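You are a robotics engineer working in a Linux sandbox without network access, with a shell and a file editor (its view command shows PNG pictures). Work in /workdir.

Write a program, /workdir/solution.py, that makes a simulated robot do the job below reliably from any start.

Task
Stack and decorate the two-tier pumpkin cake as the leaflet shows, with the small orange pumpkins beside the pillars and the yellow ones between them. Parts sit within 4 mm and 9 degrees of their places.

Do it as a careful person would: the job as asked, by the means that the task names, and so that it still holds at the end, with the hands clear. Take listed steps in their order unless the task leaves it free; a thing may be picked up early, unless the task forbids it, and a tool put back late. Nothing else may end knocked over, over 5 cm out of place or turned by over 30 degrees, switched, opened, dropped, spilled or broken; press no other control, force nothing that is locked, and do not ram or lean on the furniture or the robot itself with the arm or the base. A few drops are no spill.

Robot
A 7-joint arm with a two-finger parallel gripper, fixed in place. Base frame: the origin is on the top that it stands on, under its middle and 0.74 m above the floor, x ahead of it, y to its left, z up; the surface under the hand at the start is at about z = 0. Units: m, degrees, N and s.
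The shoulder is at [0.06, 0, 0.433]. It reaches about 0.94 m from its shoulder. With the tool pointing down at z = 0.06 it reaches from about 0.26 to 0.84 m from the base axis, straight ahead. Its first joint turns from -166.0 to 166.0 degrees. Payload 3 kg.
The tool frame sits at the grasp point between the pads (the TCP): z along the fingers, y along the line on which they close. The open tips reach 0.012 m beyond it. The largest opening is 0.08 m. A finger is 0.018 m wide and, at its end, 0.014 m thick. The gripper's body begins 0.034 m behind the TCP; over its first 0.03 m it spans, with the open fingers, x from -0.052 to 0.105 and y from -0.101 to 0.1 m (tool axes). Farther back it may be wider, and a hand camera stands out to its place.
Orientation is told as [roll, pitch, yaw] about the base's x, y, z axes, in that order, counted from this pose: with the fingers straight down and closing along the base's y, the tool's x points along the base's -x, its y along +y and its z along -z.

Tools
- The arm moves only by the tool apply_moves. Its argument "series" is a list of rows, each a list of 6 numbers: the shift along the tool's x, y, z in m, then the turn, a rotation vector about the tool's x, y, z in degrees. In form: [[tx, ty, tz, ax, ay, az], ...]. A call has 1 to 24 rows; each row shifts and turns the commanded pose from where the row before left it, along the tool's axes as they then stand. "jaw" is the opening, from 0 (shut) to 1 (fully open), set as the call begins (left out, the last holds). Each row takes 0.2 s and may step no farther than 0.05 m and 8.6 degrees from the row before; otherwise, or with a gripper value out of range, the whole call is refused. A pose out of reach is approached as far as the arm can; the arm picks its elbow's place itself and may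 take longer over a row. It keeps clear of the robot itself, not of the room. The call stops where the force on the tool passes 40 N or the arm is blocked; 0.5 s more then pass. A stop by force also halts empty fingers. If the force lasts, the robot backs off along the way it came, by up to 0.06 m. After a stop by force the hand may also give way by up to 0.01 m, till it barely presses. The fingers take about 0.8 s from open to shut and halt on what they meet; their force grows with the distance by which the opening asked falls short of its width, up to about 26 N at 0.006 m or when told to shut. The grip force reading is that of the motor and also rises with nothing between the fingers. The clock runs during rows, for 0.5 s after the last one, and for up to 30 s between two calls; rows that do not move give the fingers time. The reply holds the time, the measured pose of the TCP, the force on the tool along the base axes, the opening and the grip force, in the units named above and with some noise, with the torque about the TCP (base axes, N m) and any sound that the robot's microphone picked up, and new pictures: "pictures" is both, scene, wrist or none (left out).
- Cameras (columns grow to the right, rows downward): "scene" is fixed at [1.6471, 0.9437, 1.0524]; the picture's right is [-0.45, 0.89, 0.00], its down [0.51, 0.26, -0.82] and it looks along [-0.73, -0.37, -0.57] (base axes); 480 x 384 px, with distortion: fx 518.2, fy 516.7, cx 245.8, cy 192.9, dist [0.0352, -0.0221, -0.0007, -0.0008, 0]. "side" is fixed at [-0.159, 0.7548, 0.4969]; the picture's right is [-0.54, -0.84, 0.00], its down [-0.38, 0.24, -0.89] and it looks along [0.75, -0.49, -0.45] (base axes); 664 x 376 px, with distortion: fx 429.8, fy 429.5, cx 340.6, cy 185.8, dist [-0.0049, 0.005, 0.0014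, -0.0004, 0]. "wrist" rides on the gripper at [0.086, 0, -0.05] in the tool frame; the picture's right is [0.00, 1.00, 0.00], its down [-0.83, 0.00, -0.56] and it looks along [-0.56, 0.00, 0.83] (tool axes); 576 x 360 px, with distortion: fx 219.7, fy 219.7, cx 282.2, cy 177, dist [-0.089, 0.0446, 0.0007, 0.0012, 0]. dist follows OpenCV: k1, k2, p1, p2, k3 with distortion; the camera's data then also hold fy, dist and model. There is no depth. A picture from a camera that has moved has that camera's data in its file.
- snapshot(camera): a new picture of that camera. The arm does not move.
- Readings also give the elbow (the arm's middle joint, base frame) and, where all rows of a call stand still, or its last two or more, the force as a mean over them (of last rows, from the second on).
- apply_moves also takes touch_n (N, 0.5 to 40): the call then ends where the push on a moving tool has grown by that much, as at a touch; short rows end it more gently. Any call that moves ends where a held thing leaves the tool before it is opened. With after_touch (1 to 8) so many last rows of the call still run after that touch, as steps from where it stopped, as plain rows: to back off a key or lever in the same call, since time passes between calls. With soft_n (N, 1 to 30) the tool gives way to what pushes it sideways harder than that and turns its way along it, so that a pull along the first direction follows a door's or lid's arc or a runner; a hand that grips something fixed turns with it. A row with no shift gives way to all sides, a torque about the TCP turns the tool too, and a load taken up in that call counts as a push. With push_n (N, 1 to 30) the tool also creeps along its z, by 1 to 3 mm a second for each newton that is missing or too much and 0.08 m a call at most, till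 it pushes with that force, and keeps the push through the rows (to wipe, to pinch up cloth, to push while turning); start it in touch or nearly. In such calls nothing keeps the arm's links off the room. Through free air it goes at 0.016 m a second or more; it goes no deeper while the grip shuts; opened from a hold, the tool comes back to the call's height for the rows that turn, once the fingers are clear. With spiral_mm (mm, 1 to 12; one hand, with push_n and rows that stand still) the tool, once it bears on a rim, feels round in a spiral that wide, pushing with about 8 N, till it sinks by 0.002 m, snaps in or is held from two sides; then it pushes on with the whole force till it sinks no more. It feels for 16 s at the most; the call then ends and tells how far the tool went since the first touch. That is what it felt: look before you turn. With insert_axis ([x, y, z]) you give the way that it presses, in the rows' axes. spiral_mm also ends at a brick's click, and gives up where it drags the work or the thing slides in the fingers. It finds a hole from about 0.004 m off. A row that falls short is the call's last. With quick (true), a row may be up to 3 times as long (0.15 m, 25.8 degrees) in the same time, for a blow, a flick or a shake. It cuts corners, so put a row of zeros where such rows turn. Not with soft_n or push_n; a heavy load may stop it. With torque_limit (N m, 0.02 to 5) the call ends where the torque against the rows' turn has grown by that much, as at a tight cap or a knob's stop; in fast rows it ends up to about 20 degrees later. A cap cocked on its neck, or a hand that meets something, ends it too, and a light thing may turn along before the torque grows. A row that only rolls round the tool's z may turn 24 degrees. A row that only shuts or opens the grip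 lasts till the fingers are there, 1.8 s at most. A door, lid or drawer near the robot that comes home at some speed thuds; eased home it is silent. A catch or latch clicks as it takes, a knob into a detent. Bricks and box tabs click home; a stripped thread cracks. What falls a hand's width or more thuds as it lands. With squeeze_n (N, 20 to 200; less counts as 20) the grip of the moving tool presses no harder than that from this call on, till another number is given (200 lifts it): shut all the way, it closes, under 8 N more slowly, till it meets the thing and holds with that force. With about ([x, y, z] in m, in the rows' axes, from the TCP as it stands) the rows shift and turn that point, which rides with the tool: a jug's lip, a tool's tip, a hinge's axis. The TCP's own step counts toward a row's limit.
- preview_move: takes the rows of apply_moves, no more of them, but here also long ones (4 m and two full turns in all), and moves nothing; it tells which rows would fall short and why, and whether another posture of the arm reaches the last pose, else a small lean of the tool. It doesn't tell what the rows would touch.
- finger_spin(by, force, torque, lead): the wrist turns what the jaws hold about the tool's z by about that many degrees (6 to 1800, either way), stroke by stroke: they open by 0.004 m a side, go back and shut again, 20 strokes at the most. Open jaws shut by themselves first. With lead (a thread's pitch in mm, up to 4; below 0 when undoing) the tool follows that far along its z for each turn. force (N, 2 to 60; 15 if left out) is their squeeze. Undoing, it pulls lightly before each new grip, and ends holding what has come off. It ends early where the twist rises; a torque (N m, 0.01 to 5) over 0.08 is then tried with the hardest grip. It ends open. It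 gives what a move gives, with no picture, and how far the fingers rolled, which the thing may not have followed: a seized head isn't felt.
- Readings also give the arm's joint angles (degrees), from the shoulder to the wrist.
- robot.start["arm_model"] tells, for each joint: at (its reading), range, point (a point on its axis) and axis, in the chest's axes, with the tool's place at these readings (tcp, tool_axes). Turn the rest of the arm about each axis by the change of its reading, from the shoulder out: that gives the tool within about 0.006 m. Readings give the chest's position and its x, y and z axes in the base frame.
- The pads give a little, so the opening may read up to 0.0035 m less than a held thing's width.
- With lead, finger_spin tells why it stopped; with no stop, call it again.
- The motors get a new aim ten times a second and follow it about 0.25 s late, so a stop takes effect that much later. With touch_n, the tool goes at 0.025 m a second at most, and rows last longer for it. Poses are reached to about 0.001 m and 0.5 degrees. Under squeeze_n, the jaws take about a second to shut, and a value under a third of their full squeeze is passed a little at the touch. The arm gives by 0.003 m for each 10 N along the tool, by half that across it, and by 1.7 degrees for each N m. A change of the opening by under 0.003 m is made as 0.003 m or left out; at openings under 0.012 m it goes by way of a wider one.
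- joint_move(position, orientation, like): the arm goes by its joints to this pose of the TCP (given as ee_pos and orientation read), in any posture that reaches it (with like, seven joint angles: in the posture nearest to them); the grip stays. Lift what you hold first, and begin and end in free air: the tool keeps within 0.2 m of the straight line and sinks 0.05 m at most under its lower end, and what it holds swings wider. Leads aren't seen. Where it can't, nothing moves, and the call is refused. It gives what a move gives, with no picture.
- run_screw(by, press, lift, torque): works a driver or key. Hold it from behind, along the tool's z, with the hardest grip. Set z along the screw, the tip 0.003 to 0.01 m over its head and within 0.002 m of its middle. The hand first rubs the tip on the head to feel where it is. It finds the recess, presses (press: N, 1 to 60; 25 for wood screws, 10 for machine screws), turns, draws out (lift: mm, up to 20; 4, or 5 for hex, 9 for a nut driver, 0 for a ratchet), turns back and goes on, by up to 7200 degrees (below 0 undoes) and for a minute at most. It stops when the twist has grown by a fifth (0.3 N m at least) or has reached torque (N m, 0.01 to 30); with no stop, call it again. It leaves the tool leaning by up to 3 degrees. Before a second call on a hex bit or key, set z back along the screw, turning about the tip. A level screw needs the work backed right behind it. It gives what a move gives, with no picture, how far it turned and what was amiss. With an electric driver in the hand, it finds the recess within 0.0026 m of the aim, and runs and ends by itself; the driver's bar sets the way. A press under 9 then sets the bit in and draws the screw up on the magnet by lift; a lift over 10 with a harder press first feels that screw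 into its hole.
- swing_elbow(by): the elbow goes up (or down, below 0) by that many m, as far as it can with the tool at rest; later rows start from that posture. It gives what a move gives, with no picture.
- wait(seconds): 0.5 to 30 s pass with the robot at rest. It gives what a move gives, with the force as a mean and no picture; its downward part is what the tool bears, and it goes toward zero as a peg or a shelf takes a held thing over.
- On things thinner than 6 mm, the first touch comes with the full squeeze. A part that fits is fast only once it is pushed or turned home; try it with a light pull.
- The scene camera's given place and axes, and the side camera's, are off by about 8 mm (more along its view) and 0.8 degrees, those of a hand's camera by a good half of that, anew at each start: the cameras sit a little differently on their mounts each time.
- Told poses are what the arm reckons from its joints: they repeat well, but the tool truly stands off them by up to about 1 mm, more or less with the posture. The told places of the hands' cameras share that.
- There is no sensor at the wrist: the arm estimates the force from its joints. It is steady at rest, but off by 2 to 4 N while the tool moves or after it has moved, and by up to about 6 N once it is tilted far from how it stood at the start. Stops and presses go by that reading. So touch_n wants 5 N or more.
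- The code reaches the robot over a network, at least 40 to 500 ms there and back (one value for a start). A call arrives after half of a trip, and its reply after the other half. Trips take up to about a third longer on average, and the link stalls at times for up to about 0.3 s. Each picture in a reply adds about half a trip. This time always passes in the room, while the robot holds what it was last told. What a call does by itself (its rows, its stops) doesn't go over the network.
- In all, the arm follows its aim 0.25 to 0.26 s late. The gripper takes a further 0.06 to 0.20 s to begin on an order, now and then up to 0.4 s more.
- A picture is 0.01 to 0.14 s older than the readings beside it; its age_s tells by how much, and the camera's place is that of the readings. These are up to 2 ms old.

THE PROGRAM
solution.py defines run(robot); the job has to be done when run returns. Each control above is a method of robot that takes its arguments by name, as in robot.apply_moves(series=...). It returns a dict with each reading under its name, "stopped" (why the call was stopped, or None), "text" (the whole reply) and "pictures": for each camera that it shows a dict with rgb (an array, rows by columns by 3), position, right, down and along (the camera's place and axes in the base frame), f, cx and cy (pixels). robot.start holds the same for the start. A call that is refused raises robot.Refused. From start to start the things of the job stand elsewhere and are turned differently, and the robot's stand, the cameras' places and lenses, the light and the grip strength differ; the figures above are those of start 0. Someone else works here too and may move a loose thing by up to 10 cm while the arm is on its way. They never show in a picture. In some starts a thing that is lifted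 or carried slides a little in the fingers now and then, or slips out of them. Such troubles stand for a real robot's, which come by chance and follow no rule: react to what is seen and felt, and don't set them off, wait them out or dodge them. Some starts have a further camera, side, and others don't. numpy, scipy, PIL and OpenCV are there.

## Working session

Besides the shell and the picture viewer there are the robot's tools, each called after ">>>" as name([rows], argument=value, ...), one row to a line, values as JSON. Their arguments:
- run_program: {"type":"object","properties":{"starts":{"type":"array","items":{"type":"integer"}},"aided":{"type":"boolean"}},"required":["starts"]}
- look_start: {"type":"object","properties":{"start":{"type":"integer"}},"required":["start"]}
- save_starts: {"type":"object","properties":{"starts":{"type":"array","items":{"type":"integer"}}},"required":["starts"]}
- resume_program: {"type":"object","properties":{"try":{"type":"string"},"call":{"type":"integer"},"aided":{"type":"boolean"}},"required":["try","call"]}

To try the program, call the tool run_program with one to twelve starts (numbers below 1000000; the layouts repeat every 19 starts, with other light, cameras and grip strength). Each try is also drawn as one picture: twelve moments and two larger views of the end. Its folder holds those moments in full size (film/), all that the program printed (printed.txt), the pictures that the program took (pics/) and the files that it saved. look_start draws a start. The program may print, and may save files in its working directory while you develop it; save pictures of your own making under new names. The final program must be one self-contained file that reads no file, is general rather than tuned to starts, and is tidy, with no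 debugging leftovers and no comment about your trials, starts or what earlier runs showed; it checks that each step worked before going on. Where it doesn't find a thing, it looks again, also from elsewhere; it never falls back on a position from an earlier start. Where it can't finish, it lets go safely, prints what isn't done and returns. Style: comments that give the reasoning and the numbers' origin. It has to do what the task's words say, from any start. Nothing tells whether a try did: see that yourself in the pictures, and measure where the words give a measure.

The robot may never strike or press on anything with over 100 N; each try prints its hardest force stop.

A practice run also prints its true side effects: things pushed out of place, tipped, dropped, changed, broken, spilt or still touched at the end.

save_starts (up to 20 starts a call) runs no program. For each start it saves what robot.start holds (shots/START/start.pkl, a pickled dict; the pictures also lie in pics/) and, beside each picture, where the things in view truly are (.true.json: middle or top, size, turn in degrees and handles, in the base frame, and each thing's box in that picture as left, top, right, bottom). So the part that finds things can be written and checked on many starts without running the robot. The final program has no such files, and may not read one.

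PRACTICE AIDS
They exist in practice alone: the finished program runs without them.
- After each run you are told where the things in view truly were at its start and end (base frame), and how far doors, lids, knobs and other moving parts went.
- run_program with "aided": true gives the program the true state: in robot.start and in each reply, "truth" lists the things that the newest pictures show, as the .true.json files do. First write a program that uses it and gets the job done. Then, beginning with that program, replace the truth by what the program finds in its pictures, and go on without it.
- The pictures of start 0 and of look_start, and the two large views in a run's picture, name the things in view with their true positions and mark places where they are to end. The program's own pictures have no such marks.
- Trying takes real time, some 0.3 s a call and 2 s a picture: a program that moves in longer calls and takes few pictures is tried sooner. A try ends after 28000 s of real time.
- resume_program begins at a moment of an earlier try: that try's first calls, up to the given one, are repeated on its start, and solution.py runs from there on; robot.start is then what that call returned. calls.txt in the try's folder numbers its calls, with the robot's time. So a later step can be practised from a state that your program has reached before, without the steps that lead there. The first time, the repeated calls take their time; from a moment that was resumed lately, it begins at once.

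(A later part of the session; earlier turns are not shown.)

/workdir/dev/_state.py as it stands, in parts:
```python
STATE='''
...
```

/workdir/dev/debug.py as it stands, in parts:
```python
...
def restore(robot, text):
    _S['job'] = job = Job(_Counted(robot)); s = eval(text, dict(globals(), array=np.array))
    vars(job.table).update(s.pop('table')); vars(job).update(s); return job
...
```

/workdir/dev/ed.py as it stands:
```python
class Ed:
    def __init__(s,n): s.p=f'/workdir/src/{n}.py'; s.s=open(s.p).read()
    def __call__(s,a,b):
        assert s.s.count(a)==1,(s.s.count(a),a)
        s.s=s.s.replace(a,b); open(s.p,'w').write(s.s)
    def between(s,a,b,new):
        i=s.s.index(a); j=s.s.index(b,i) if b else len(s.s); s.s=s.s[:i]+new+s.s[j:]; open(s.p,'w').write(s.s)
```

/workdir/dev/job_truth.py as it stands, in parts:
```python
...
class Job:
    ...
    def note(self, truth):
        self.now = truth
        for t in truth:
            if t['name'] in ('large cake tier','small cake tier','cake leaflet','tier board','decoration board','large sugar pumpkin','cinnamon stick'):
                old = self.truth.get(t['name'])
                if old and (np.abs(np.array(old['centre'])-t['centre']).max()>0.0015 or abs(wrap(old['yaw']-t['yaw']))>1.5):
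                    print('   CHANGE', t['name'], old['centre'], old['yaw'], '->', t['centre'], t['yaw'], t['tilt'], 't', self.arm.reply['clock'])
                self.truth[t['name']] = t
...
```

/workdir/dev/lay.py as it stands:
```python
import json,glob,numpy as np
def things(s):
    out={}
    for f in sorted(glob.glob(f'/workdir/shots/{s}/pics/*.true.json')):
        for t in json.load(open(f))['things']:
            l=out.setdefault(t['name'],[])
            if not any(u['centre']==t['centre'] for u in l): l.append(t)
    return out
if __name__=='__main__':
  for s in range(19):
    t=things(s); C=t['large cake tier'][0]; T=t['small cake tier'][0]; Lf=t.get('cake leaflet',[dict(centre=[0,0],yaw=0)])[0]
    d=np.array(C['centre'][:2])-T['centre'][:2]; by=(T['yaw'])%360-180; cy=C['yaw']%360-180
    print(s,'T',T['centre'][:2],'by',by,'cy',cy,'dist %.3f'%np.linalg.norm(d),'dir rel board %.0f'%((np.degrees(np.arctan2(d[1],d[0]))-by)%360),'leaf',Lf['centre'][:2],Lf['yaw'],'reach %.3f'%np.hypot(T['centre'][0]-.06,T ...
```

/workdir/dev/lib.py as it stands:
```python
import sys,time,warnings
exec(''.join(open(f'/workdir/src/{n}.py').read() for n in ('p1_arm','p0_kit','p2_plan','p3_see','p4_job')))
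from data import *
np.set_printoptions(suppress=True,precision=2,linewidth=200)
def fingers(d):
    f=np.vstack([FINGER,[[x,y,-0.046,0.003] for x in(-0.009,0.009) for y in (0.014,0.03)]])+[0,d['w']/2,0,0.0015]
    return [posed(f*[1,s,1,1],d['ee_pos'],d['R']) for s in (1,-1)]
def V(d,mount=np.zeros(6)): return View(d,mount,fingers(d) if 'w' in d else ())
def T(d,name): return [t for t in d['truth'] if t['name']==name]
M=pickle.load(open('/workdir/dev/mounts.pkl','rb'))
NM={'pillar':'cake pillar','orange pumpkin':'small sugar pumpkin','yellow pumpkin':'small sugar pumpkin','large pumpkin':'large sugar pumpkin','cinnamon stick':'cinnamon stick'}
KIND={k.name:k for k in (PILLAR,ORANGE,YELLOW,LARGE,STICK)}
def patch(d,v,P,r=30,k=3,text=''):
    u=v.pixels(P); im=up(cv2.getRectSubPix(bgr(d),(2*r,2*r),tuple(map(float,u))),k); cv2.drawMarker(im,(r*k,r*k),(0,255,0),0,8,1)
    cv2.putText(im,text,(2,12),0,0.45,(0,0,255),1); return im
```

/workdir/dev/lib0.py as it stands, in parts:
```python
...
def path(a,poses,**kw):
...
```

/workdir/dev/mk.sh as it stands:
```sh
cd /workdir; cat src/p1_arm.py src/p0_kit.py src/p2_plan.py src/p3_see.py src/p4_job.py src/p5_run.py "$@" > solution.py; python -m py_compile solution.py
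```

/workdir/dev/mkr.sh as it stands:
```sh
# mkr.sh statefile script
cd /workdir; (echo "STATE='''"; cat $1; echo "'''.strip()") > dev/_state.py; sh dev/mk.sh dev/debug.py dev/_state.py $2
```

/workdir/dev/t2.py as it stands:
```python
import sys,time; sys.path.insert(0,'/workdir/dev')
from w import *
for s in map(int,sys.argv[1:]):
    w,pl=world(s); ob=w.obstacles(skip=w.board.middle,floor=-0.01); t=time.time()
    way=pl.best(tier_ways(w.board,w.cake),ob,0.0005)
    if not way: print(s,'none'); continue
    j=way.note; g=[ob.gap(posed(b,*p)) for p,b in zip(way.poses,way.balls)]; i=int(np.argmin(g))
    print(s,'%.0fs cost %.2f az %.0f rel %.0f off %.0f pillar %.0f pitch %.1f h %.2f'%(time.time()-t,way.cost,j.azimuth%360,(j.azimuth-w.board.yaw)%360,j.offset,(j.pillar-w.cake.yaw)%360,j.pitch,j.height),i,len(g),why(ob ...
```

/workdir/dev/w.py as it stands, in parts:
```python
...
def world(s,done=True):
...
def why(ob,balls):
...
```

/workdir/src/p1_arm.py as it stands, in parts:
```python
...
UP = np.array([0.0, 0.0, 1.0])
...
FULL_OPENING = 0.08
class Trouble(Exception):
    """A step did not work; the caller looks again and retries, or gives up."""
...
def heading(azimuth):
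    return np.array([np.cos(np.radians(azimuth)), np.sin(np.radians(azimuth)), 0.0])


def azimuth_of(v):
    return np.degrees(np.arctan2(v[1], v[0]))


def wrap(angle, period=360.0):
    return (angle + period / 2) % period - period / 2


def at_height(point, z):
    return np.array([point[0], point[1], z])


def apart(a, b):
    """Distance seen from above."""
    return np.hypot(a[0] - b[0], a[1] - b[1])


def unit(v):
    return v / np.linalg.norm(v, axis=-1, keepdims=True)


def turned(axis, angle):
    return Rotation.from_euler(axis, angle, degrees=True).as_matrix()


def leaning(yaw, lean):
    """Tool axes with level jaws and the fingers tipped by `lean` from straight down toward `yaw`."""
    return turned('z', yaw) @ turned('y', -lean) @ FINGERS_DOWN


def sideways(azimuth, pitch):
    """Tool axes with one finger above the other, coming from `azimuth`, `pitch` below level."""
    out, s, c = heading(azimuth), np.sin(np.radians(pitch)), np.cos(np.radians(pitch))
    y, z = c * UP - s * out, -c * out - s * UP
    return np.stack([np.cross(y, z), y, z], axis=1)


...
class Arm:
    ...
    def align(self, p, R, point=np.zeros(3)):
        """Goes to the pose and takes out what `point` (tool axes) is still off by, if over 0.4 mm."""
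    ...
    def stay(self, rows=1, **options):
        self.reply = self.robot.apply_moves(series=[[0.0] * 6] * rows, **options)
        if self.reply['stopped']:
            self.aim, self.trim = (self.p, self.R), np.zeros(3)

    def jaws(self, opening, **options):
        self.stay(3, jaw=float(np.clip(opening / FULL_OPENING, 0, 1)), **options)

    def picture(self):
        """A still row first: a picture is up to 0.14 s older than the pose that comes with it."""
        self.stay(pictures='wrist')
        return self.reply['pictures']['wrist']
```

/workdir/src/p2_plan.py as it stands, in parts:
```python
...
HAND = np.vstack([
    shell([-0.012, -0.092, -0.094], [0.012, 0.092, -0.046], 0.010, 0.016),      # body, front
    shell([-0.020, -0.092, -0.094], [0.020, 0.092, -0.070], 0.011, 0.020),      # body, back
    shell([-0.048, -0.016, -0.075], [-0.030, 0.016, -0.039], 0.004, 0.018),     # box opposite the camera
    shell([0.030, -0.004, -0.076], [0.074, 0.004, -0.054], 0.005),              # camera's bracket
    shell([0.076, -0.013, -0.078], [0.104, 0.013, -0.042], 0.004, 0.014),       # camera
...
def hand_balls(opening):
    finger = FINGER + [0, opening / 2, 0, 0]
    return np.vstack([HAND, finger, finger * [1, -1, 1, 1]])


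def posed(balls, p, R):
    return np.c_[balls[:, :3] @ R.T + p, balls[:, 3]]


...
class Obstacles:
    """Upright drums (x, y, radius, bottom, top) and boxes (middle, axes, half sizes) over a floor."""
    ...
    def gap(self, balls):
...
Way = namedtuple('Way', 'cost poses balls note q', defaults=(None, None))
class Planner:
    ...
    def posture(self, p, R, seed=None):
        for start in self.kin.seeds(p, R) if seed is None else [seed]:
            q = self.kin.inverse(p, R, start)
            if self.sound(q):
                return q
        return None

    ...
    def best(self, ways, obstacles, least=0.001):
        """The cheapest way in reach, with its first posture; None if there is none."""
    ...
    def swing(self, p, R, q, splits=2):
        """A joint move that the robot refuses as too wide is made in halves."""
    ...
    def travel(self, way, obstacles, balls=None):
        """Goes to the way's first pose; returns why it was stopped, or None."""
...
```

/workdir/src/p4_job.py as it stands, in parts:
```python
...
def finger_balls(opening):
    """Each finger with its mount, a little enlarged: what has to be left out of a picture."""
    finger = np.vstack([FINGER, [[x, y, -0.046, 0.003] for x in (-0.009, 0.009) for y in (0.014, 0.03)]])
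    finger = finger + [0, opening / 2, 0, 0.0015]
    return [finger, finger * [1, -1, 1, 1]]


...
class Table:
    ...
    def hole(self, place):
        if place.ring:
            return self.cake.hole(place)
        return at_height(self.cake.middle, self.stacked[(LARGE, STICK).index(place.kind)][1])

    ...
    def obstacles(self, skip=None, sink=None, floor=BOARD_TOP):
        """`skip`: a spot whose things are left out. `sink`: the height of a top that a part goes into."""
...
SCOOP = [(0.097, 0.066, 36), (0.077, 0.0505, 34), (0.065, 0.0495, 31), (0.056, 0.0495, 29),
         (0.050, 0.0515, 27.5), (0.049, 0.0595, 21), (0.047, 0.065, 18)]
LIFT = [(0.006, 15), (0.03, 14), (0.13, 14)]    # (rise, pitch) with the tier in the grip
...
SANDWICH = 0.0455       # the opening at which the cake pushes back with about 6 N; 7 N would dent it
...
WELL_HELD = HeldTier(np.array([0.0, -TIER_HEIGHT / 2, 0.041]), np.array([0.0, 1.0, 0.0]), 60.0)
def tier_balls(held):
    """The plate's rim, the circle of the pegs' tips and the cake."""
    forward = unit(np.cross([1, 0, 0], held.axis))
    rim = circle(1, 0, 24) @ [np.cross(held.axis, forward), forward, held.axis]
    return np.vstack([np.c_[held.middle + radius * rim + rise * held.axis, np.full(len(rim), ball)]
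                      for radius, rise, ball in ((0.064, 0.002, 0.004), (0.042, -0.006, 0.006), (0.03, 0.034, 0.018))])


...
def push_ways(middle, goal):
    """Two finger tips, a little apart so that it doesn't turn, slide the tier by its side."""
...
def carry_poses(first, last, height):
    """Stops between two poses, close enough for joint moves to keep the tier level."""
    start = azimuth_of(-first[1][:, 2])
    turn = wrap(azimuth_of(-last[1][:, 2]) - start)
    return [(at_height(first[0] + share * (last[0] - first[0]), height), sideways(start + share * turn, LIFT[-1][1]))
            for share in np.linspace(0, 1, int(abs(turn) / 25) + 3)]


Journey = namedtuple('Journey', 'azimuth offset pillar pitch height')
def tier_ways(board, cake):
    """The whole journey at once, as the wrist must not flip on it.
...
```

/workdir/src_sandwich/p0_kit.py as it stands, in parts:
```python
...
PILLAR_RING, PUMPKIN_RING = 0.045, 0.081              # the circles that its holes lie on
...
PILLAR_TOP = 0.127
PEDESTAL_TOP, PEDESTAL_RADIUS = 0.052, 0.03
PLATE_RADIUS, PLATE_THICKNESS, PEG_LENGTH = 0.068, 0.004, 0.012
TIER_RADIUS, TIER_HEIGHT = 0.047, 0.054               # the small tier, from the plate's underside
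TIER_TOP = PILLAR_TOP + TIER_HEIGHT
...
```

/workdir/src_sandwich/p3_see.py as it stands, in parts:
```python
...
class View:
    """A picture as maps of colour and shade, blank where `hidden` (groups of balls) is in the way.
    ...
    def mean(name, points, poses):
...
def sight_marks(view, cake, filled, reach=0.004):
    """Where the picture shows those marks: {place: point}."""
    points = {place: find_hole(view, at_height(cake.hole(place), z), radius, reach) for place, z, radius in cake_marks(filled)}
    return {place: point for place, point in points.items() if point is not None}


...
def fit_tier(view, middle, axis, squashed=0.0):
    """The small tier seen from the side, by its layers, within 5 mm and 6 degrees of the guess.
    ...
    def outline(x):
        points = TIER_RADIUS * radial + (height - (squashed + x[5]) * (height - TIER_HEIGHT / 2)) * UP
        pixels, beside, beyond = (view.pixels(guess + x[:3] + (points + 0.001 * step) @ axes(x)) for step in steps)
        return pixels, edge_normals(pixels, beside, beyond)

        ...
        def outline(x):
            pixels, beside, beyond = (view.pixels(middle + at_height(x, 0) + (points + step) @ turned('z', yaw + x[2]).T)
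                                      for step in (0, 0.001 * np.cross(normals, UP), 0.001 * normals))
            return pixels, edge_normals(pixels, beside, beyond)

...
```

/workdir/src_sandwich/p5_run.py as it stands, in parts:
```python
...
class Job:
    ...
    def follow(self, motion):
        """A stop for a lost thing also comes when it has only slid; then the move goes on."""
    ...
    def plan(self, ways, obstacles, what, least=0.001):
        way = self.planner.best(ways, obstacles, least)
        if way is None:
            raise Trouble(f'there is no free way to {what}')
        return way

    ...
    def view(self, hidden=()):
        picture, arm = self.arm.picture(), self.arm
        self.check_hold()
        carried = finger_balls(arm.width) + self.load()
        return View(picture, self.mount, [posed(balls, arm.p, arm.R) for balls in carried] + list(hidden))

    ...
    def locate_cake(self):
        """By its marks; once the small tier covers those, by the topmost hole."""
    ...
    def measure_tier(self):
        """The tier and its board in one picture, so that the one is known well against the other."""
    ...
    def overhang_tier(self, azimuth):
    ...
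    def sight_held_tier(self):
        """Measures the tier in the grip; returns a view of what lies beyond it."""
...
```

View /workdir/dev/a.png

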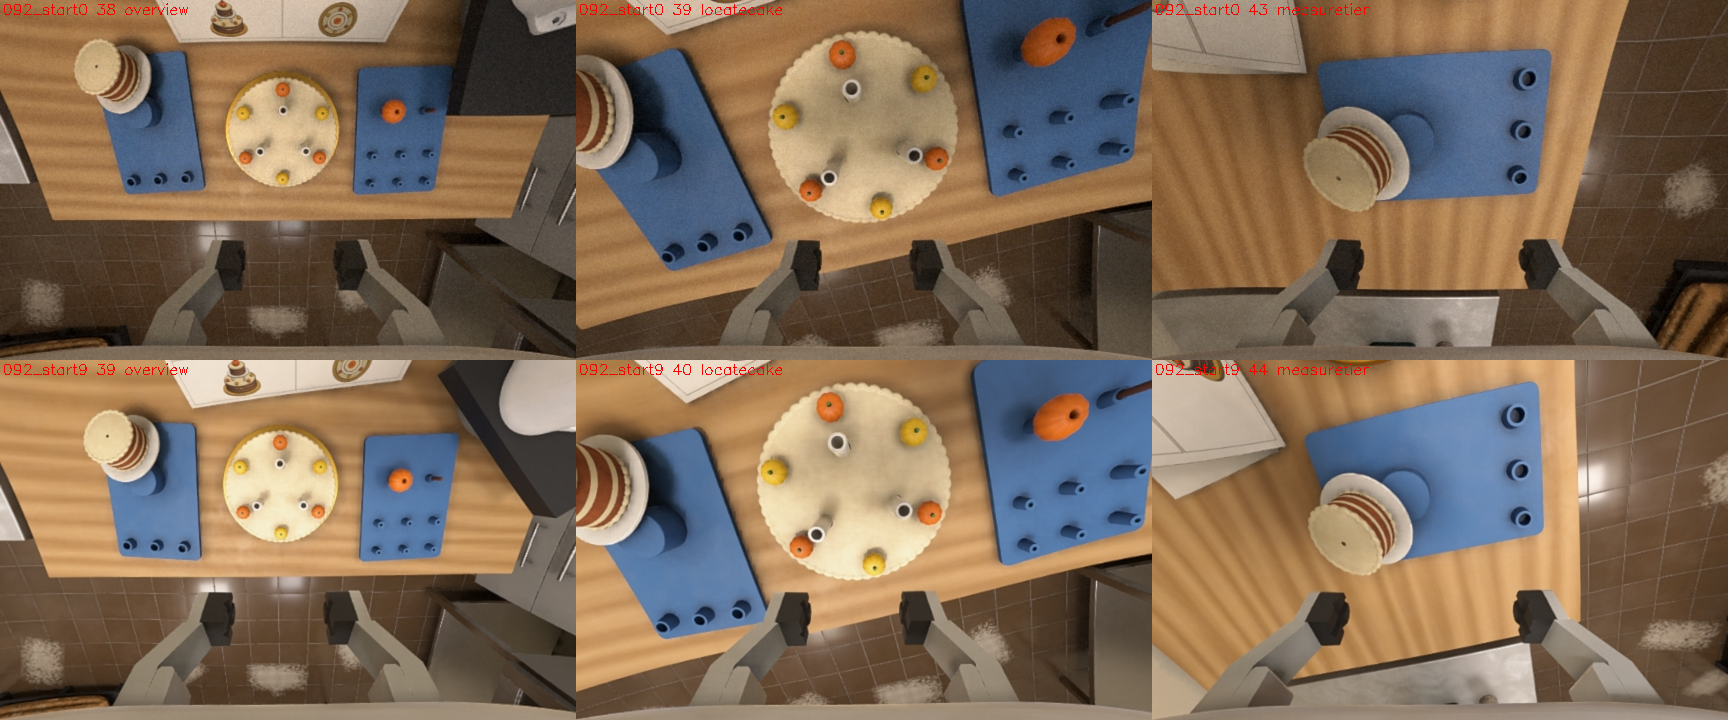

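```bash
cd /workdir; cat > dev/t.py <<'EOF'
import sys; sys.path.insert(0,'/workdir/dev')
from ed import Ed
e=Ed('p4_job')
e.between("def scoop_poses(middle, azimuth):","PUSH_OPENING =",'''def heel_pose(middle, azimuth, reach, height, pitch):
    """The pose of the open hand whose lower pad's heel is `reach` from the axis through `middle`."""
    R = sideways(azimuth, pitch)
    return at_height(middle + reach * heading(azimuth), height) - R @ HEEL, R


def scoop_poses(middle, azimuth):
    """From above, under the plate, and up again."""
    poses = [heel_pose(middle, azimuth, *stage) for stage in SCOOP]
    lifted = [(poses[-1][0] + rise * UP, sideways(azimuth, pitch)) for rise, pitch in LIFT]
    return [(poses[0][0] + 0.1 * UP, poses[0][1])] + poses + lifted


''')
e("SCOOP = [","HEEL = np.array([0.0, -FULL_OPENING / 2, -0.005])\nSCOOP = [")
e.between("# (rise, shift toward the hand) of the far","def carry_poses",'''# The tier comes down tilted, far peg first, as the hand has to pitch by this much to pass the pumpkins.
SEATING_PITCH = 19.5
# (rise, shift toward the hand) of that peg's root over its pillar's mouth; it comes down on its own slant.
LOWER = [(0.06, 0.0), (0.016, -0.004), (0.009, -0.003), (0.003, -0.001)]
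# Opened, the lower finger lets the near pegs down into their pillars. Its heel follows the plate's
# arc, so as not to drag it: (shift outward, height, pitch). Then it leaves between plate and pumpkin.
SINK = [(0.001, 0.136, 24), (0.0015, 0.129, 28), (0.002, 0.1235, 31)]
LEAVE = [(0.06, 0.1235, 27), (0.085, 0.1245, 22), (0.12, 0.137, 22), (0.15, 0.2, 22)]


def stack_poses(held, cake, pillar):
    """`pillar`: the azimuth of the one that takes the far peg."""
    far = wrap(held.offset - 180, 120) + 180
    toward = np.array([np.sin(np.radians(far)), 0, -np.cos(np.radians(far))])
    peg = held.middle + PILLAR_RING * unit(toward - (toward @ held.axis) * held.axis)
    R, out = sideways(pillar + far, SEATING_PITCH), heading(pillar + far)
    seated = at_height(cake.middle + PILLAR_RING * heading(pillar), PILLAR_TOP) - R @ peg
    poses = [(seated + rise * UP + shift * out, R) for rise, shift in LOWER]
    heel = poses[-1][0] + R @ HEEL
    axis = heel - (heel - cake.middle) @ out * out
    return (poses + [heel_pose(heel, pillar + far, *stage) for stage in SINK]
            + [heel_pose(axis, pillar + far, *stage) for stage in LEAVE])


''')
e("Journey = namedtuple('Journey', 'azimuth offset pillar pitch height')","Journey = namedtuple('Journey', 'azimuth offset pillar height')")
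e.between("    for side, off in itertools",None,'''    for side, off in itertools.product((0, 120, 240), (0, -3, 3, -6, 6, -9, 9, -12, 12, -16, 16, -20, 20)):
        azimuth, held = board.yaw + side + off, WELL_HELD._replace(offset=60 + off)
        taking = scoop_poses(board.middle, azimuth)
        for pillar, height in itertools.product(cake.yaw + np.array([0, 120, 240]), (0.24, 0.3)):
            seating = stack_poses(held, cake, pillar)
            carry = carry_poses(taking[-1], seating[0], height)
            balls = ([spread] * (1 + len(SCOOP)) + [holding] * (len(LIFT) + len(carry) + 1)
                     + [gripping] * (len(LOWER) - 1) + [spread] * (len(SINK) + len(LEAVE)))
            yield Way(abs(off) / 5 + height, taking + carry + seating, balls, Journey(azimuth, held.offset, pillar, height))
''')
EOF
python dev/t.py
cat > dev/t.py <<'EOF'
import sys,time; sys.path.insert(0,'/workdir/dev')
from w import *
w,pl=world(0); ob=w.obstacles(skip=w.board.middle,floor=-0.01)
pil=w.cake.yaw+120
for d in (0.037,0.041,0.045):
  P=stack_poses(WELL_HELD._replace(middle=np.array([0,-0.028,d]),axis=turned('x',3)@[0,1,0]),w.cake,pil); print(d)
  w.stacked=[(TIER_RADIUS,TIER_TOP)]; o2=Obstacles([(*w.cake.middle[:2],PLATE_RADIUS,0.127,0.131),(*w.cake.middle[:2],TIER_RADIUS,0.127,0.181)]); w.stacked=[]
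  for i,p in enumerate(P):
    b=posed(hand_balls(SANDWICH if i<len(LOWER) else 0.08),*p); h=p[0]+p[1]@HEEL
    print(i,'heel r %.1f z %.1f'%(apart(h,w.cake.middle)*1e3,h[2]*1e3),why(ob,b),'body',why(ob,posed(HAND,*p)),'tier %.1f'%(o2.gap(b)*1e3))
EOF
python dev/t.py
```

```text
0.037
0 heel r 40.2 z 206.9  60r12 f172 body  60r12 f172 tier 23.6
1 heel r 36.2 z 162.9  16r12 f128 body  16r12 f128 tier -20.4
2 heel r 37.2 z 155.9   9r12 f121 body   9r12 f121 tier -27.2
3 heel r 39.2 z 149.9   3r12 f115 body   3r12 f115 tier -27.2
4 heel r 40.2 z 136.0  -4r12 f105 body  -4r12 f105 tier -7.2
5 heel r 40.7 z 129.0  -2r12 f102 body  -2r12 f102 tier -2.8
6 heel r 41.2 z 123.5  -0r12 f100 body  -0r12 f100 tier -1.3
7 heel r 60.0 z 123.5   7r12 f 96 body  11r12 f 96 tier 2.9
8 heel r 85.0 z 124.5   3r12 f 92 body  32r12 f 92 tier 8.8
9 heel r 120.0 z 137.0  23r12 f104 body  69r12 f104 tier 36.5
10 heel r 150.0 z 200.0  92r12 f167 body 121r12 f167 tier 87.3
0.041
0 heel r 43.9 z 208.3  61r12 f173 body  61r12 f173 tier 24.9
1 heel r 39.9 z 164.3  17r12 f129 body  17r12 f129 tier -19.1
2 heel r 40.9 z 157.3  10r12 f122 body  10r12 f122 tier -23.4
3 heel r 42.9 z 151.3   5r12 f116 body   5r12 f116 tier -23.4
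4 heel r 43.9 z 136.0  -0r12 f105 body  -0r12 f105 tier -7.2
5 heel r 44.4 z 129.0   2r12 f102 body   2r12 f102 tier -2.6
6 heel r 44.9 z 123.5   2r12 f100 body   2r12 f100 tier 1.5
7 heel r 60.0 z 123.5   7r12 f 96 body  11r12 f 96 tier 2.9
8 heel r 85.0 z 124.5   3r12 f 92 body  32r12 f 92 tier 8.8
9 heel r 120.0 z 137.0  23r12 f104 body  69r12 f104 tier 36.5
10 heel r 150.0 z 200.0  92r12 f167 body 121r12 f167 tier 87.3
0.045
0 heel r 47.7 z 209.6  63r12 f174 body  63r12 f174 tier 26.3
1 heel r 43.7 z 165.6  19r12 f130 body  19r12 f130 tier -17.7
2 heel r 44.7 z 158.6  12r12 f123 body  12r12 f123 tier -19.7
3 heel r 46.7 z 152.6   8r12 f117 body   8r12 f117 tier -19.7
4 heel r 47.7 z 136.0   3r12 f105 body   3r12 f105 tier -4.9
5 heel r 48.2 z 129.0   5r12 f102 body   5r12 f102 tier -2.6
6 heel r 48.7 z 123.5   5r12 f100 body   5r12 f100 tier 2.5
7 heel r 60.0 z 123.5   7r12 f 96 body  11r12 f 96 tier 2.9
8 heel r 85.0 z 124.5   3r12 f 92 body  32r12 f 92 tier 8.8
9 heel r 120.0 z 137.0  23r12 f104 body  69r12 f104 tier 36.5
10 heel r 150.0 z 200.0  92r12 f167 body 121r12 f167 tier 87.3
```

```bash
cd /workdir; for r in 093_start0 094_start0 095_start0 096_start0 097_start0 098_start0 099_start11 100_start0 103_start11 105_start0 105_start11; do echo "== $r"; cut -c1-170 runs/$r/printed.txt | head -24; done
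```

```text
== 093_start0
0  al -2.0 z 57.5 tilt 9.1 | heel 46.7 64.6 p 18.0 rel 45.3 [ 0.6 -5.  -3.2] 0.0799 0.2 -175.0
clock: 428.6
ee_pos: [0.7444, 0.2369, 0.1002]
orientation: [72.0, -0.2, -157.0]
contact_force: [0.4, -4.4, -0.9]
mean force: [0.81, -4.73, -1.71]
moment: [0.13, 0.09, -0.2]
grip_width: 0.0468
grip_force: 5.7
joint angles: [37.7, 79.6, -7.1, 51.9, -62.4, 83.6, -139.1]
elbow: [0.3239, 0.1911, 0.4101]
joints allow a turn about the tool's z of: [260.0, -70.0]
chest position: [-0.0001, -0.0001, 0.433]

0.0468 4.8
0.0468 5.6
0.0468 5.1
a  al 0.2 z 61.0 tilt 20.1 | heel 42.3 79.5 p 18.0 rel 46.3 [ 0.4 -4.5 -0.8] 0.0468 5.1 -174.0
None 0.0439 8.2
0.0439 8.6
0.0439 8.4
0.0439 8.8
b  al 0.4 z 61.1 tilt 20.4 | heel 41.8 81.3 p 18.2 rel 46.6 [ 0.5 -4.5 -1.1] 0.0439 8.6 -174.0
== 094_start0
clock: 427.6
ee_pos: [0.7443, 0.2359, 0.1009]
orientation: [71.8, 0.0, -157.0]
contact_force: [1.3, -5.5, -3.2]
mean force: [0.85, -5.23, -2.69]
moment: [0.24, 0.14, -0.2]
grip_width: 0.0407
grip_force: 12.7
joint angles: [37.6, 79.1, -7.1, 52.5, -62.4, 83.3, -138.7]
elbow: [0.3239, 0.1911, 0.412]
joints allow a turn about the tool's z of: [260.0, -70.0]
chest position: [-0.0001, -0.0001, 0.433]
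chest axes: [[1.0, 0.
0.0461 2.7
0.0461 2.5
0.0461 2.6
a  al 8.3 z 57.0 tilt 22.8 | heel 41.3 80.8 p 18.4 rel 54.9 [ 0.8 -4.5 -1.1] 0.0461 2.2 -174.0
stopped in row 3: the held thing left the tool; the commanded pose is now the measured one 0.0421 1.8
0.0425 0.0
0.0425 0.1
0.0425 0.0
b  al 69.3 z 34.1 tilt 21.1 | heel 40.5 81.0 p 18.3 rel 119.4 [ 0.9 -4.5 -0.2] 0.0425 0.0 -175.0
== 095_start0
Traceback (most recent call last):
  File "solution.py", line 1601, in run
    series(robot,arm,0.047); rep('a',0.15)
    ~~~~~~^^^^^^^^^^^^^^^^^
  File "solution.py", line 1597, in series
    out.append('%.2f:%d,%d'%(r['taken']-t0,t['centre'][1]*1e3+.5,t['tilt']))
                             ~~~~~~~~~~^~~
TypeError: unsupported operand type(s) for -: 'str' and 'float'
== 096_start0
0.047 47.5/3.9 202,21 202,21 202,21 202,21 202,21 202,21 202,21 202,21 202,21 202,21 202,21 202,21 202,21 202,21 202,21 202,21 202,21 202,21 202,21 202,21 202,21 202,21 4
a  al 0.3 z 60.7 tilt 20.8 | heel 42.0 79.4 p 18.3 rel 46.1 [ 0.5 -5.  -1.9] 0.0475 4.0 -174.0
== 097_start0
0 0.0475 1.7:47.9/1.1S 3.2:43.6/15.5 4.1:48.6/2.6 5.0:48.2/2.1   al 4.5 z 59.0 tilt 21.6 | heel 41.4 78.7 p 18.1 rel 49.9 [ 1.5 -4.7 -1.7] 0.0482 2.1 -173.0
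0 0.0465 2.5:46.4/0.1S 3.4:46.4/0.0 4.3:46.4/0.2 5.2:46.4/0.1   al 65.0 z 36.8 tilt 21.9 | heel 40.9 79.5 p 18.3 rel 114.4 [ 0.9 -4.1 -0.9] 0.0464 0.0 -172.0
0 0.046 1.3:45.7/0.0 2.2:45.7/0.1 3.1:45.7/0.0 4.0:45.7/0.0   al 65.1 z 36.8 tilt 21.8 | heel 40.8 79.8 p 18.3 rel 114.4 [ 0.9 -4.3 -0.8] 0.0457 0.0 -172.0
0 0.0455 1.1:45.7/0.1 2.0:45.7/0.0 2.8:45.7/0.0 3.7:45.7/0.0   al 65.0 z 36.8 tilt 21.9 | heel 40.8 79.7 p 18.3 rel 114.3 [ 0.8 -4.1 -0.9] 0.0457 0.1 -172.0
0 0.045 1.1:44.6/0.1 2.0:44.6/0.0 2.9:44.6/0.0 3.8:44.6/0.1   al 65.0 z 36.8 tilt 21.9 | heel 40.4 80.1 p 18.3 rel 114.1 [ 0.9 -4.3 -0.7] 0.0446 0.0 -172.0
0 0.0465 1.0:46.4/0.1 1.9:46.4/0.0 2.8:46.4/0.0 3.7:46.4/0.0   al 65.1 z 36.8 tilt 21.8 | heel 40.7 79.2 p 18.3 rel 114.1 [ 0.9 -4.3 -0.9] 0.0464 0.0 -172.0
1 0.047 1.1:46.4/0.1 2.0:46.4/0.0 2.9:46.4/0.1 3.8:46.4/0.1   al 64.9 z 36.8 tilt 21.8 | heel 40.7 79.4 p 18.3 rel 114.0 [ 0.8 -4.1 -1.4] 0.0464 0.1 -172.0
1 0.0465 1.3:46.4/0.0 2.2:46.4/0.0 3.1:46.4/0.0 4.0:46.4/0.1   al 64.9 z 36.8 tilt 21.8 | heel 40.6 79.3 p 18.3 rel 113.9 [ 0.8 -4.2 -1.6] 0.0464 0.1 -172.0
1 0.046 1.1:45.7/0.0 2.0:45.7/0.1 2.9:45.7/0.1 3.8:45.7/0.0   al 65.0 z 36.8 tilt 21.9 | heel 40.5 79.7 p 18.3 rel 114.0 [ 0.8 -4.  -1.5] 0.0457 0.1 -172.0
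== 098_start0
0.0475 2.1:48.6/1.7S 2.9:42.1/11.9S 3.8:47.2/0.1 4.7:47.2/0.1 [ -0.3 -10.7 106.2] 24
== 099_start11
0.043 2.0:43.2/0.9S 3.5:43.2/0.0 5.1:43.2/0.0 [-15.8 139.3] 23 0.066
== 100_start0
0.043 2.3:43.9/3.4S 3.6:44.3/4.6 4.9:44.3/4.9 [-8.9 43.9] 23 0.066
0.043 1.6:42.8/0.4S 2.9:43.6/2.4 4.2:43.6/2.2 [-10.4  55.1] 24 0.066
0.043 1.4:42.8/0.0 2.7:42.8/0.0 4.0:42.8/0.0 [-14.4 139.4] 23 0.066
== 103_start11
0.0008 72.0 71.2>72.0,72.0(1.5) 70.4>72.0,72.0(1.5) 69.6>69.0,69.0(1.6) 68.8>69.0,69.0(1.5)
0.0012 72.0 70.8>72.0,72.0(1.6) 69.6>69.0,69.0(1.5) 68.4>69.0,69.0(1.6) 67.2>69.0,69.0(1.5)
0.0016 72.0 70.4>72.0,72.0(1.5) 68.8>69.0,69.0(1.5) 67.2>69.0,69.0(1.5) 65.6>66.0,66.0(1.6)
0.002 72.0 70.0>69.0,69.0(1.6) 68.0>69.0,69.0(1.6) 66.0>66.0,66.0(1.5) 64.0>63.0,63.0(1.5)
0.0025 72.0 69.5>69.0,69.0(1.5) 67.0>66.0,66.0(1.6) 64.5>66.0,66.0(1.6) 62.0>62.0,62.0(1.6)
== 105_start0
shut 0.0432 26.0
A 46.2: 46.4/0.0 46.4/0.0 46.4/0.0
A 45.7: 45.4/0.1 45.4/0.0 45.4/0.1
A 45.2: 45.4/0.0 45.4/0.0 45.4/0.1
A 44.7: 44.3/0.1 44.3/0.1 44.3/0.2
A 44.2: 44.3/0.1 44.3/0.0 44.3/0.1
A 43.7: 44.3/2.7 44.3/2.2 44.3/3.0
A 43.2: 44.3/2.4 44.3/2.9 44.3/2.2
A 42.2: 43.9/7.2 43.9/8.2 43.9/7.5
B 44.2: 44.3/0.5 44.3/0.1 44.3/0.5
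B 45.2: 45.4/0.0 45.4/0.0 45.4/0.1
B 46.2: 46.4/0.0 46.4/0.0 46.4/0.1
C 48.2: 48.2/0.1 48.2/0.1 | 45.9: 45.4/0.0 45.4/0.0 45.4/0.1
C 47.7: 47.2/0.0 47.2/0.1 | 44.9: 44.3/0.3 44.3/0.6 44.3/0.0
C 47.2: 47.5/0.1 47.5/0.1 | 45.2: 44.3/0.1 44.3/0.1 44.3/0.1
C 46.7: 46.4/0.1 46.4/0.0 | 44.1: 44.3/1.7 44.3/2.6 44.3/1.7
C 46.2: 46.1/0.0 46.1/0.1 | 43.8: 44.3/2.5 44.3/3.0 44.3/2.5
== 105_start11
shut 0.0428 43.7
A 45.8: 45.6/0.0 45.6/0.1 45.6/0.0
A 45.3: 45.6/0.0 45.6/0.1 45.6/0.0
A 44.8: 44.8/0.1 44.8/0.1 44.8/0.1
A 44.3: 44.8/0.1 44.8/0.0 44.8/0.1
A 43.8: 43.8/0.4 43.8/0.6 43.8/0.0
A 43.3: 43.6/3.1 43.6/3.0 43.6/3.8
A 42.8: 43.6/4.1 43.6/4.1 43.6/3.9
A 41.8: 43.4/8.3 43.4/8.0 43.4/7.7
B 43.8: 43.8/0.2 43.8/0.3 43.8/0.1
B 44.8: 44.8/0.1 44.8/0.2 44.8/0.0
B 45.8: 45.6/0.1 45.6/0.1 45.6/0.1
C 47.8: 47.6/0.1 47.6/0.2 | 45.3: 44.8/0.2 44.8/0.0 44.8/0.0
C 47.3: 47.6/0.2 47.6/0.1 | 45.3: 44.8/0.1 44.8/0.0 44.8/0.1
C 46.8: 46.8/0.1 46.8/0.1 | 44.5: 43.6/1.2 43.6/0.3 43.6/0.5
C 46.3: 46.8/0.0 46.8/0.1 | 44.5: 43.6/0.1 43.6/0.6 43.6/0.4
C 45.8: 45.6/0.0 45.6/0.0 | 43.3: 43.6/4.1 43.6/3.7 43.6/3.3
```

```bash
cd /workdir; cat > dev/t.py <<'EOF'
import sys; sys.path.insert(0,'/workdir/dev')
from ed import Ed
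e=Ed('p4_job')
e("SINK = [(0.001, 0.136, 24), (0.0015, 0.129, 28), (0.002, 0.1235, 31)]","SINK = [(0.001, 0.143, 23.5), (0.0015, 0.136, 27.5), (0.002, 0.129, 30.5), (0.003, 0.1235, 33)]")
e("""            balls = ([spread] * (1 + len(SCOOP)) + [holding] * (len(LIFT) + len(carry) + 1)
                     + [gripping] * (len(LOWER) - 1) + [spread] * (len(SINK) + len(LEAVE)))
""","""            balls = ([spread] * (1 + len(SCOOP)) + [holding] * (len(LIFT) + len(carry) + 1)
                     + [upper] * (len(seating) - 1))
""")
e("""    spread, gripping = hand_balls(FULL_OPENING), hand_balls(SANDWICH)
    holding = np.vstack([gripping, tier_balls(WELL_HELD)])
""","""    spread, holding = hand_balls(FULL_OPENING), np.vstack([hand_balls(SANDWICH), tier_balls(WELL_HELD)])
    upper = HAND[HAND[:, 1] > -0.05]    # at the pillars, the lower end passes the cake alike from all sides
""")
e=Ed('p3_see')
e("""            outline = cv2.convexHull(outline[np.isfinite(outline[:, 0])].astype(np.int32))
            cv2.fillConvexPoly(rgb, outline, (np.nan,) * 3)
""","""            outline = outline[np.isfinite(outline[:, 0])].astype(np.int32)
            if len(outline):
                cv2.fillConvexPoly(rgb, cv2.convexHull(outline), (np.nan,) * 3)
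""")
e("85)\n\n\n\ndef fit_tier","85)\n\n\ndef fit_tier")
EOF
python dev/t.py; sed -i 's/ pitch %.1f h/ h/; s/j.pitch,//' dev/t2.py
(python dev/t2.py 0 1 2 3 4 5 6 7 8 > /tmp/a.txt &  python dev/t2.py 9 10 11 12 13 14 15 16 17 18 > /tmp/b.txt; wait); cat /tmp/a.txt /tmp/b.txt
```

```text
0 6s cost 0.45 az 213 rel 120 off 60 pillar 120 h 0.24 4 30  45box f 24 [ 15.  34.  -0. 111. 140.  23. -63.]
1 4s cost 0.32 az 170 rel 120 off 60 pillar 120 h 0.24 4 30  62box f 24 [-38.  37.   0. 108. 122.  26. -52.]
2 3s cost 2.33 az 214 rel 129 off 69 pillar 120 h 0.24 4 31  32r103f 24 [ 18.  32.  -1. 114. 145.  23. -66.]
3 4s cost 0.46 az 215 rel 120 off 60 pillar 120 h 0.24 4 30  33r103f 24 [ 17.  32.  -0. 114. 141.  24. -64.]
4 4s cost 1.16 az 213 rel 123 off 63 pillar 120 h 0.24 4 30  55r103f 24 [ 19.  36.  -1. 107. 144.  20. -63.]
5 4s cost 0.51 az 211 rel 120 off 60 pillar 120 h 0.24 4 30  50box f 24 [ 16.  36.  -0. 107. 141.  20. -62.]
6 4s cost 0.53 az 213 rel 120 off 60 pillar 120 h 0.24 4 30  42r103f 24 [ 18.  34.  -1. 111. 144.  22. -65.]
7 5s cost 0.32 az 221 rel 120 off 60 pillar 120 h 0.24 4 30  45box f 24 [ 16.  35.   0. 110. 127.  26. -56.]
8 5s cost 2.37 az 213 rel 129 off 69 pillar 120 h 0.24 4 31  33r103f 24 [ 19.  32.  -1. 114. 146.  23. -67.]
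9 4s cost 0.53 az 161 rel 120 off 60 pillar 120 h 0.24 1 30  15r103f 48 [-35.  33.  -1. 113. 144.  23. -66.]
10 3s cost 3.69 az 214 rel 136 off 76 pillar 120 h 0.24 4 31  36r103f 24 [ 17.  33.  -0. 113. 143.  23. -65.]
11 3s cost 0.32 az 221 rel 120 off 60 pillar 120 h 0.24 4 30  67r103f 24 [ 16.  39.   0. 104. 124.  24. -52.]
12 3s cost 0.47 az 209 rel 120 off 60 pillar 120 h 0.24 4 30  58r103f 24 [ 12.  34.  -0. 111. 141.  23. -64.]
13 5s cost 2.31 az 215 rel 129 off 69 pillar 120 h 0.24 2 30  17r103f 30 [ 18.  31.  -1. 117. 145.  25. -67.]
14 6s cost 0.31 az 234 rel 120 off 60 pillar 120 h 0.24 8 29  12box f 31 [ 11.  45.  -0.  95.  97.  34. -37.]
15 6s cost 0.31 az 224 rel 120 off 60 pillar 120 h 0.24 4 30  72box f 24 [  9.  39.   0. 104. 111.  30. -46.]
16 6s cost 0.46 az 215 rel 120 off 60 pillar 120 h 0.24 4 30  45r103f 24 [ 18.  35.  -0. 110. 140.  22. -62.]
17 3s cost 0.31 az 225 rel 120 off 60 pillar 120 h 0.24 4 30  57box f 24 [ 10.  41.   0. 101. 109.  29. -44.]
18 2s cost 0.64 az 211 rel 120 off 60 pillar 120 h 0.24 4 30  52r103f 24 [ 19.  36.  -1. 108. 147.  20. -66.]
```

```bash
cd /workdir; cat > dev/t.py <<'EOF'
import sys; sys.path.insert(0,'/workdir/dev')
from ed import Ed
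e=Ed('p5_run')
e.between("    def take_tier(self):","    # ---------------------------------------------------------------------------- the whole",'''    def scoop_tier(self):
        """Brings the lower finger under the plate; returns the journey and the poses of the pickup."""
        table, arm = self.table, self.arm
        arm.jaws(FULL_OPENING, squeeze_n=200)
        self.measure_tier()
        # The hand's model is generous at its lower end, which has to come within a hair of the table.
        obstacles = table.obstacles(skip=table.board.middle, floor=-0.01)
        way = self.plan(tier_ways(table.board, table.cake), obstacles, 'the small tier', least=0.0005)
        azimuth = way.note.azimuth
        self.overhang_tier(azimuth)
        self.travel(way)
        self.follow(lambda: arm.align(*scoop_poses(table.board.middle, azimuth)[1]))
        fit = fit_tier(self.view(), at_height(table.tier, PEDESTAL_TOP), UP)
        if fit is None:
            raise Trouble('the small tier is not where it was')
        # Sideways the hand lines up with the tier; ahead it is the pedestal that limits it.
        overhang = (table.tier - table.board.middle) @ heading(azimuth)
        poses = scoop_poses(fit[0] - overhang * heading(azimuth), azimuth)
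        for pose in poses[2:5]:
            self.go(*pose, step=0.004)
        for pose in poses[5:len(SCOOP) + 1]:
            self.go(*pose, step=0.002, turn=1.0)
        return way.note, poses

    def take_tier(self):
        journey, poses = self.scoop_tier()
        self.arm.jaws(SANDWICH)
        self.held, self.origin = WELL_HELD._replace(offset=journey.offset), (poses, len(SCOOP), FULL_OPENING)
        self.table.tier = None
        for pose in poses[len(SCOOP) + 1:-1]:
            self.go(*pose, step=0.003, turn=1.5)
        self.sight_held_tier()
        self.go(*poses[-1], step=0.01)
        return journey

    def carry_tier(self, pose, height):
        for p, R in carry_poses((self.arm.p, self.arm.R), pose, height) + [pose]:
            q = self.planner.posture(p, R, self.arm.q)
            if q is None:
                raise Trouble('there is no free way for the small tier')
            self.follow(lambda: self.planner.swing(p, R, q))

    def seat_tier(self, journey):
        table, arm = self.table, self.arm
        self.carry_tier(stack_poses(self.held, table.cake, journey.pillar)[0], journey.height)
        # The tier and the pillars' mouths in one picture: the camera's errors are the same for both.
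        mouths = sight_marks(self.sight_held_tier(), table.cake, table.filled)
        if len(mouths) < 2:
            raise Trouble('the pillars are not where they were')
        shift = at_height(np.mean([p - table.hole(place) for place, p in mouths.items()], axis=0), 0)
        cake = table.cake._replace(middle=table.cake.middle + shift)
        poses = stack_poses(self.held, cake, journey.pillar)
        self.follow(lambda: arm.align(*poses[1]))
        for pose in poses[2:len(LOWER)]:
            self.go(*pose, step=0.002)
        self.held = None
        arm.jaws(FULL_OPENING)
        table.stacked.append((TIER_RADIUS, TIER_TOP))
        for pose in poses[len(LOWER):-2]:
            self.go(*pose, step=0.003, turn=1.5)
        self.go(*poses[-2], step=0.01)
        fit = fit_tier(self.view(), at_height(cake.middle, PILLAR_TOP), UP)
        self.go(*poses[-1])
        # A peg on a pillar's rim would hold that side 12 mm up, which tilts the tier by 10 degrees.
        if fit is None or np.linalg.norm(fit[0] - at_height(cake.middle, PILLAR_TOP)) > 0.004 or fit[1][2] < np.cos(np.radians(3)):
            raise Trouble('the small tier does not sit on its pillars')

    def stack_tier(self):
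        self.locate_cake()
        self.seat_tier(self.take_tier())

''')
EOF
python dev/t.py
cat > dev/e3.py <<'EOF'
def tier_rep(job,base,az):
    arm=job.arm; e=heading(az)
    def rep(tag):
        pic=arm.picture(); t=[t for t in arm.reply['truth'] if t['name']=='small cake tier'][0]
        a=np.radians(t['tilt']); e=unit(at_height(-arm.R[:,2],0)); ax=np.cos(a)*UP-np.sin(a)*e; c=t['centre']-0.021*ax
        f=fit_tier(View(pic,job.mount,[posed(b,arm.p,arm.R) for b in finger_balls(arm.width)]),c,ax,squashed=max(0,1-arm.width/0.054))
        if f: c,ax=f[:2]
        print(tag,'' if f else 'nofit','out %.1f z %.1f tilt %.1f/%d roll %.1f yaw %d pitch %.1f'%((c-base[0])@e*1e3,c[2]*1e3,np.degrees(np.arcsin(-ax@e)),t['tilt'],np.degrees(np.arcsin(ax@np.cross(UP,e))),t['yaw'],np.degrees(np.arcsin(-arm.R[2,2]))),'rel',arm.R.T@(c-arm.p)*1e3,'%.1f/%.1f'%(arm.width*1e3,arm.squeeze),'sq %.2f'%f[2] if f else '',flush=True)
    return rep
EOF
cat dev/e3.py > dev/e.py; cat >> dev/e.py <<'EOF'
def run(robot):
    job=restore(robot,STATE); arm=job.arm; table=job.table
    base=[table.board.middle]; rep=tier_rep(job,base,0)
    go=job.go; n=[0]
    def go2(*a,**k):
        go(*a,**k)
        if abs(arm.R[2,1])>0.7: base[0]=table.board.middle if apart(arm.p,table.board.middle)<0.2 else table.cake.middle; rep('g')
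    job.go=go2
    job.check_hold=lambda: None
    journey,poses=job.scoop_tier()
    arm.jaws(0.0505); rep('closed')
    job.held=WELL_HELD._replace(offset=journey.offset)
    for pose in poses[len(SCOOP)+1:]: job.go(*pose,step=0.004,turn=1.5)
    for i in range(3): arm.stay(5); rep('wait')
EOF
sh dev/mkr.sh runs/092_start11/state248_take_tier.txt dev/e.py
```

```text
(no output)
```

>>> resume_program(try="092_start11", call=248, aided=true)

```text
start 11: the program crashed; ended at 474 s after 3 calls; force stops 0; side effects: none; picture: runs/118_start11/film.png
truly, at the start (base frame, m): cake pillar middle [0.687, 0.38, 0.07], turned -169.0 degrees; cake pillar middle [0.751, 0.393, 0.07], turned -169.0 degrees; cake pillar middle [0.814, 0.406, 0.07], turned -169.0 degrees; small sugar pumpkin middle [0.223, 0.401, 0.036], turned -174.0 degrees; small sugar pumpkin middle [0.158, 0.394, 0.036], turned -174.0 degrees; small sugar pumpkin middle [0.165, 0.329, 0.036], turned -174.0 degrees; small sugar pumpkin middle [0.23, 0.336, 0.036], turned -174.0 degrees; small sugar pumpkin middle [0.093, 0.387, 0.036], turned -174.0 degrees; small sugar pumpkin middle [0.1, 0.322, 0.036], turned -174.0 degrees; small cake tier middle [0.781, 0.246, 0.073], turned -169.0 degrees; large sugar pumpkin middle [0.215, 0.239, 0.041], turned -174.0 degrees; cinnamon stick middle [0.13, 0.23, 0.032], turned -174.0 degrees; large cake tier middle [0.465, 0.255, 0.039], turned -180.0 degrees; cake leaflet middle [0.449, -0.026, 0.133], turned 178.0 degrees
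truly, at the end (base frame, m): cake pillar middle [0.465, 0.21, 0.07], turned -46.0 degrees; cake pillar middle [0.505, 0.278, 0.07], turned -113.0 degrees; cake pillar middle [0.426, 0.278, 0.07], turned -121.0 degrees; small sugar pumpkin middle [0.465, 0.174, 0.08], turned 6.0 degrees; small sugar pumpkin middle [0.536, 0.214, 0.08], turned 81.0 degrees; small sugar pumpkin middle [0.394, 0.295, 0.08], turned 172.0 degrees; small sugar pumpkin middle [0.465, 0.336, 0.08], turned -164.0 degrees; small sugar pumpkin middle [0.536, 0.295, 0.08], turned 147.0 degrees; small sugar pumpkin middle [0.394, 0.214, 0.08], turned 66.0 degrees; small cake tier middle [0.781, 0.246, 0.073], turned -169.0 degrees; large sugar pumpkin middle [0.215, 0.239, 0.041], turned -174.0 degrees; cinnamon stick middle [0.13, 0.23, 0.032], turned -174.0 degrees; tier board middle [0.774, 0.281, 0.026], turned -169.0 degrees; large cake tier middle [0.465, 0.255, 0.039], turned -180.0 degrees
Traceback (most recent call last):
  File "solution.py", line 1863, in run
    journey,poses=job.scoop_tier()
                  ~~~~~~~~~~~~~~^^
  File "solution.py", line 1413, in scoop_tier
    self.overhang_tier(azimuth)
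    ~~~~~~~~~~~~~~~~~~^^^^^^^^^
  File "solution.py", line 1379, in overhang_tier
    way = self.plan(push_ways(table.tier, goal), table.obstacles(skip=table.board.middle), 'the small tier')
  File "solution.py", line 1125, in plan
    raise Trouble(f'there is no free way to {what}')
<run_path>.Trouble: there is no free way to the small tier
```

```bash
cd /workdir; cat > dev/t.py <<'EOF'
import sys; sys.path.insert(0,'/workdir/dev')
from ed import Ed
e=Ed('p4_job')
e.between("def push_ways(middle, goal):","# The tier comes down tilted",'''def push_ways(middle, goal):
    """Two finger tips, a little apart so that it doesn't turn, slide the tier by its upper edge.

    The hand leans over the tier, as its far side is out of the upright hand's reach.
    """
    ahead = unit(at_height(goal - middle, 0))
    for (rank, lean), flip in itertools.product(enumerate((12, 20, 28)), (0, 1)):
        R = leaning(azimuth_of(ahead) + 180 * flip, (2 * flip - 1) * lean)
        flank = 0.0083 * np.sign(R[2, 0]) * R[:, 0]     # half a finger's width, less what the gap swallows
        end = at_height(goal - TIER_RADIUS * ahead, PEDESTAL_TOP + TIER_HEIGHT) + flank
        behind = end - (apart(goal, middle) + 0.009) * ahead
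        poses = [behind + 0.05 * UP, behind, end, end - 0.008 * ahead, behind + 0.05 * UP]
        yield Way(0.2 * rank, [(p, R) for p in poses], [HAND] * len(poses))


''')
e=Ed('p5_run')
e("table.obstacles(skip=table.board.middle), 'the small tier')","table.obstacles(), 'the small tier')")
EOF
python dev/t.py; cat > dev/t.py <<'EOF'
import sys,time; sys.path.insert(0,'/workdir/dev')
from w import *
for s in range(19):
    w,pl=world(s); o=[]
    for d in (120,300):
        way=pl.best(push_ways(w.tier,w.tier+0.008*heading(w.board.yaw+d)),w.obstacles())
        o.append(way and ('%.2f'%way.cost,round(np.degrees(np.arccos(-way.poses[0][1][2,2]))),np.round(way.q).astype(int).tolist()))
    print(s,*o)
EOF
python dev/t.py;  sh dev/mkr.sh runs/092_start11/state248_take_tier.txt dev/e.py
```

```text
0 ('0.05', 12, [18, 59, 0, 71, 5, 39, -19]) ('0.04', 12, [16, 47, 0, 87, -4, 57, -14])
1 ('0.06', 12, [-33, 63, 0, 63, 7, 43, -28]) ('0.05', 12, [-35, 51, 0, 80, -6, 60, -22])
2 ('0.05', 12, [20, 56, 0, 76, 2, 36, -7]) ('0.04', 12, [19, 45, 0, 91, -1, 56, -5])
3 ('0.04', 12, [20, 56, 0, 76, 5, 36, -19]) ('0.03', 12, [18, 45, 0, 91, -4, 55, -14])
4 ('0.05', 12, [20, 64, 0, 62, 3, 43, -12]) ('0.04', 12, [19, 50, 0, 81, -3, 60, -10])
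5 ('0.05', 12, [17, 64, 0, 62, 4, 43, -17]) ('0.05', 12, [16, 51, 0, 81, -4, 60, -13])
6 ('0.06', 12, [19, 59, 0, 71, 4, 39, -17]) ('0.05', 12, [18, 47, 0, 87, -4, 57, -13])
7 ('0.06', 12, [20, 61, 0, 68, 6, 41, -26]) ('0.04', 12, [18, 49, 0, 84, -6, 58, -20])
8 ('0.04', 12, [19, 56, 0, 76, 2, 36, -6]) ('0.03', 12, [19, 45, 0, 91, -1, 56, -4])
9 ('0.05', 12, [-33, 57, 0, 75, 5, 37, -17]) ('0.04', 12, [-34, 46, 0, 90, -4, 56, -13])
10 ('0.04', 12, [19, 57, 0, 74, 0, 37, 1]) ('0.03', 12, [19, 46, 0, 90, 0, 56, 1])
11 ('0.06', 12, [20, 68, 0, 53, 6, 48, -25]) ('0.05', 12, [18, 54, 0, 74, -5, 63, -20])
12 ('0.05', 12, [14, 58, 0, 72, 5, 38, -18]) ('0.04', 12, [12, 47, 0, 88, -4, 57, -14])
13 ('0.03', 12, [20, 53, 0, 81, 2, 33, -7]) ('0.03', 12, [20, 42, 0, 96, -2, 54, -5])
14 None ('0.07', 12, [16, 64, 0, 57, -8, 69, -34])
15 ('0.07', 12, [15, 67, 0, 54, 8, 48, -33]) ('0.05', 12, [13, 54, 0, 74, -7, 62, -27])
16 ('0.06', 12, [20, 60, 0, 68, 5, 40, -18]) ('0.05', 12, [18, 48, 0, 85, -4, 58, -14])
17 ('1.42', 20, [16, 67, 0, 57, 15, 39, -40]) ('0.05', 12, [14, 58, 0, 68, -7, 65, -28])
18 ('0.06', 12, [19, 62, 0, 66, 4, 41, -14]) ('0.04', 12, [18, 49, 0, 83, -3, 59, -11])
```

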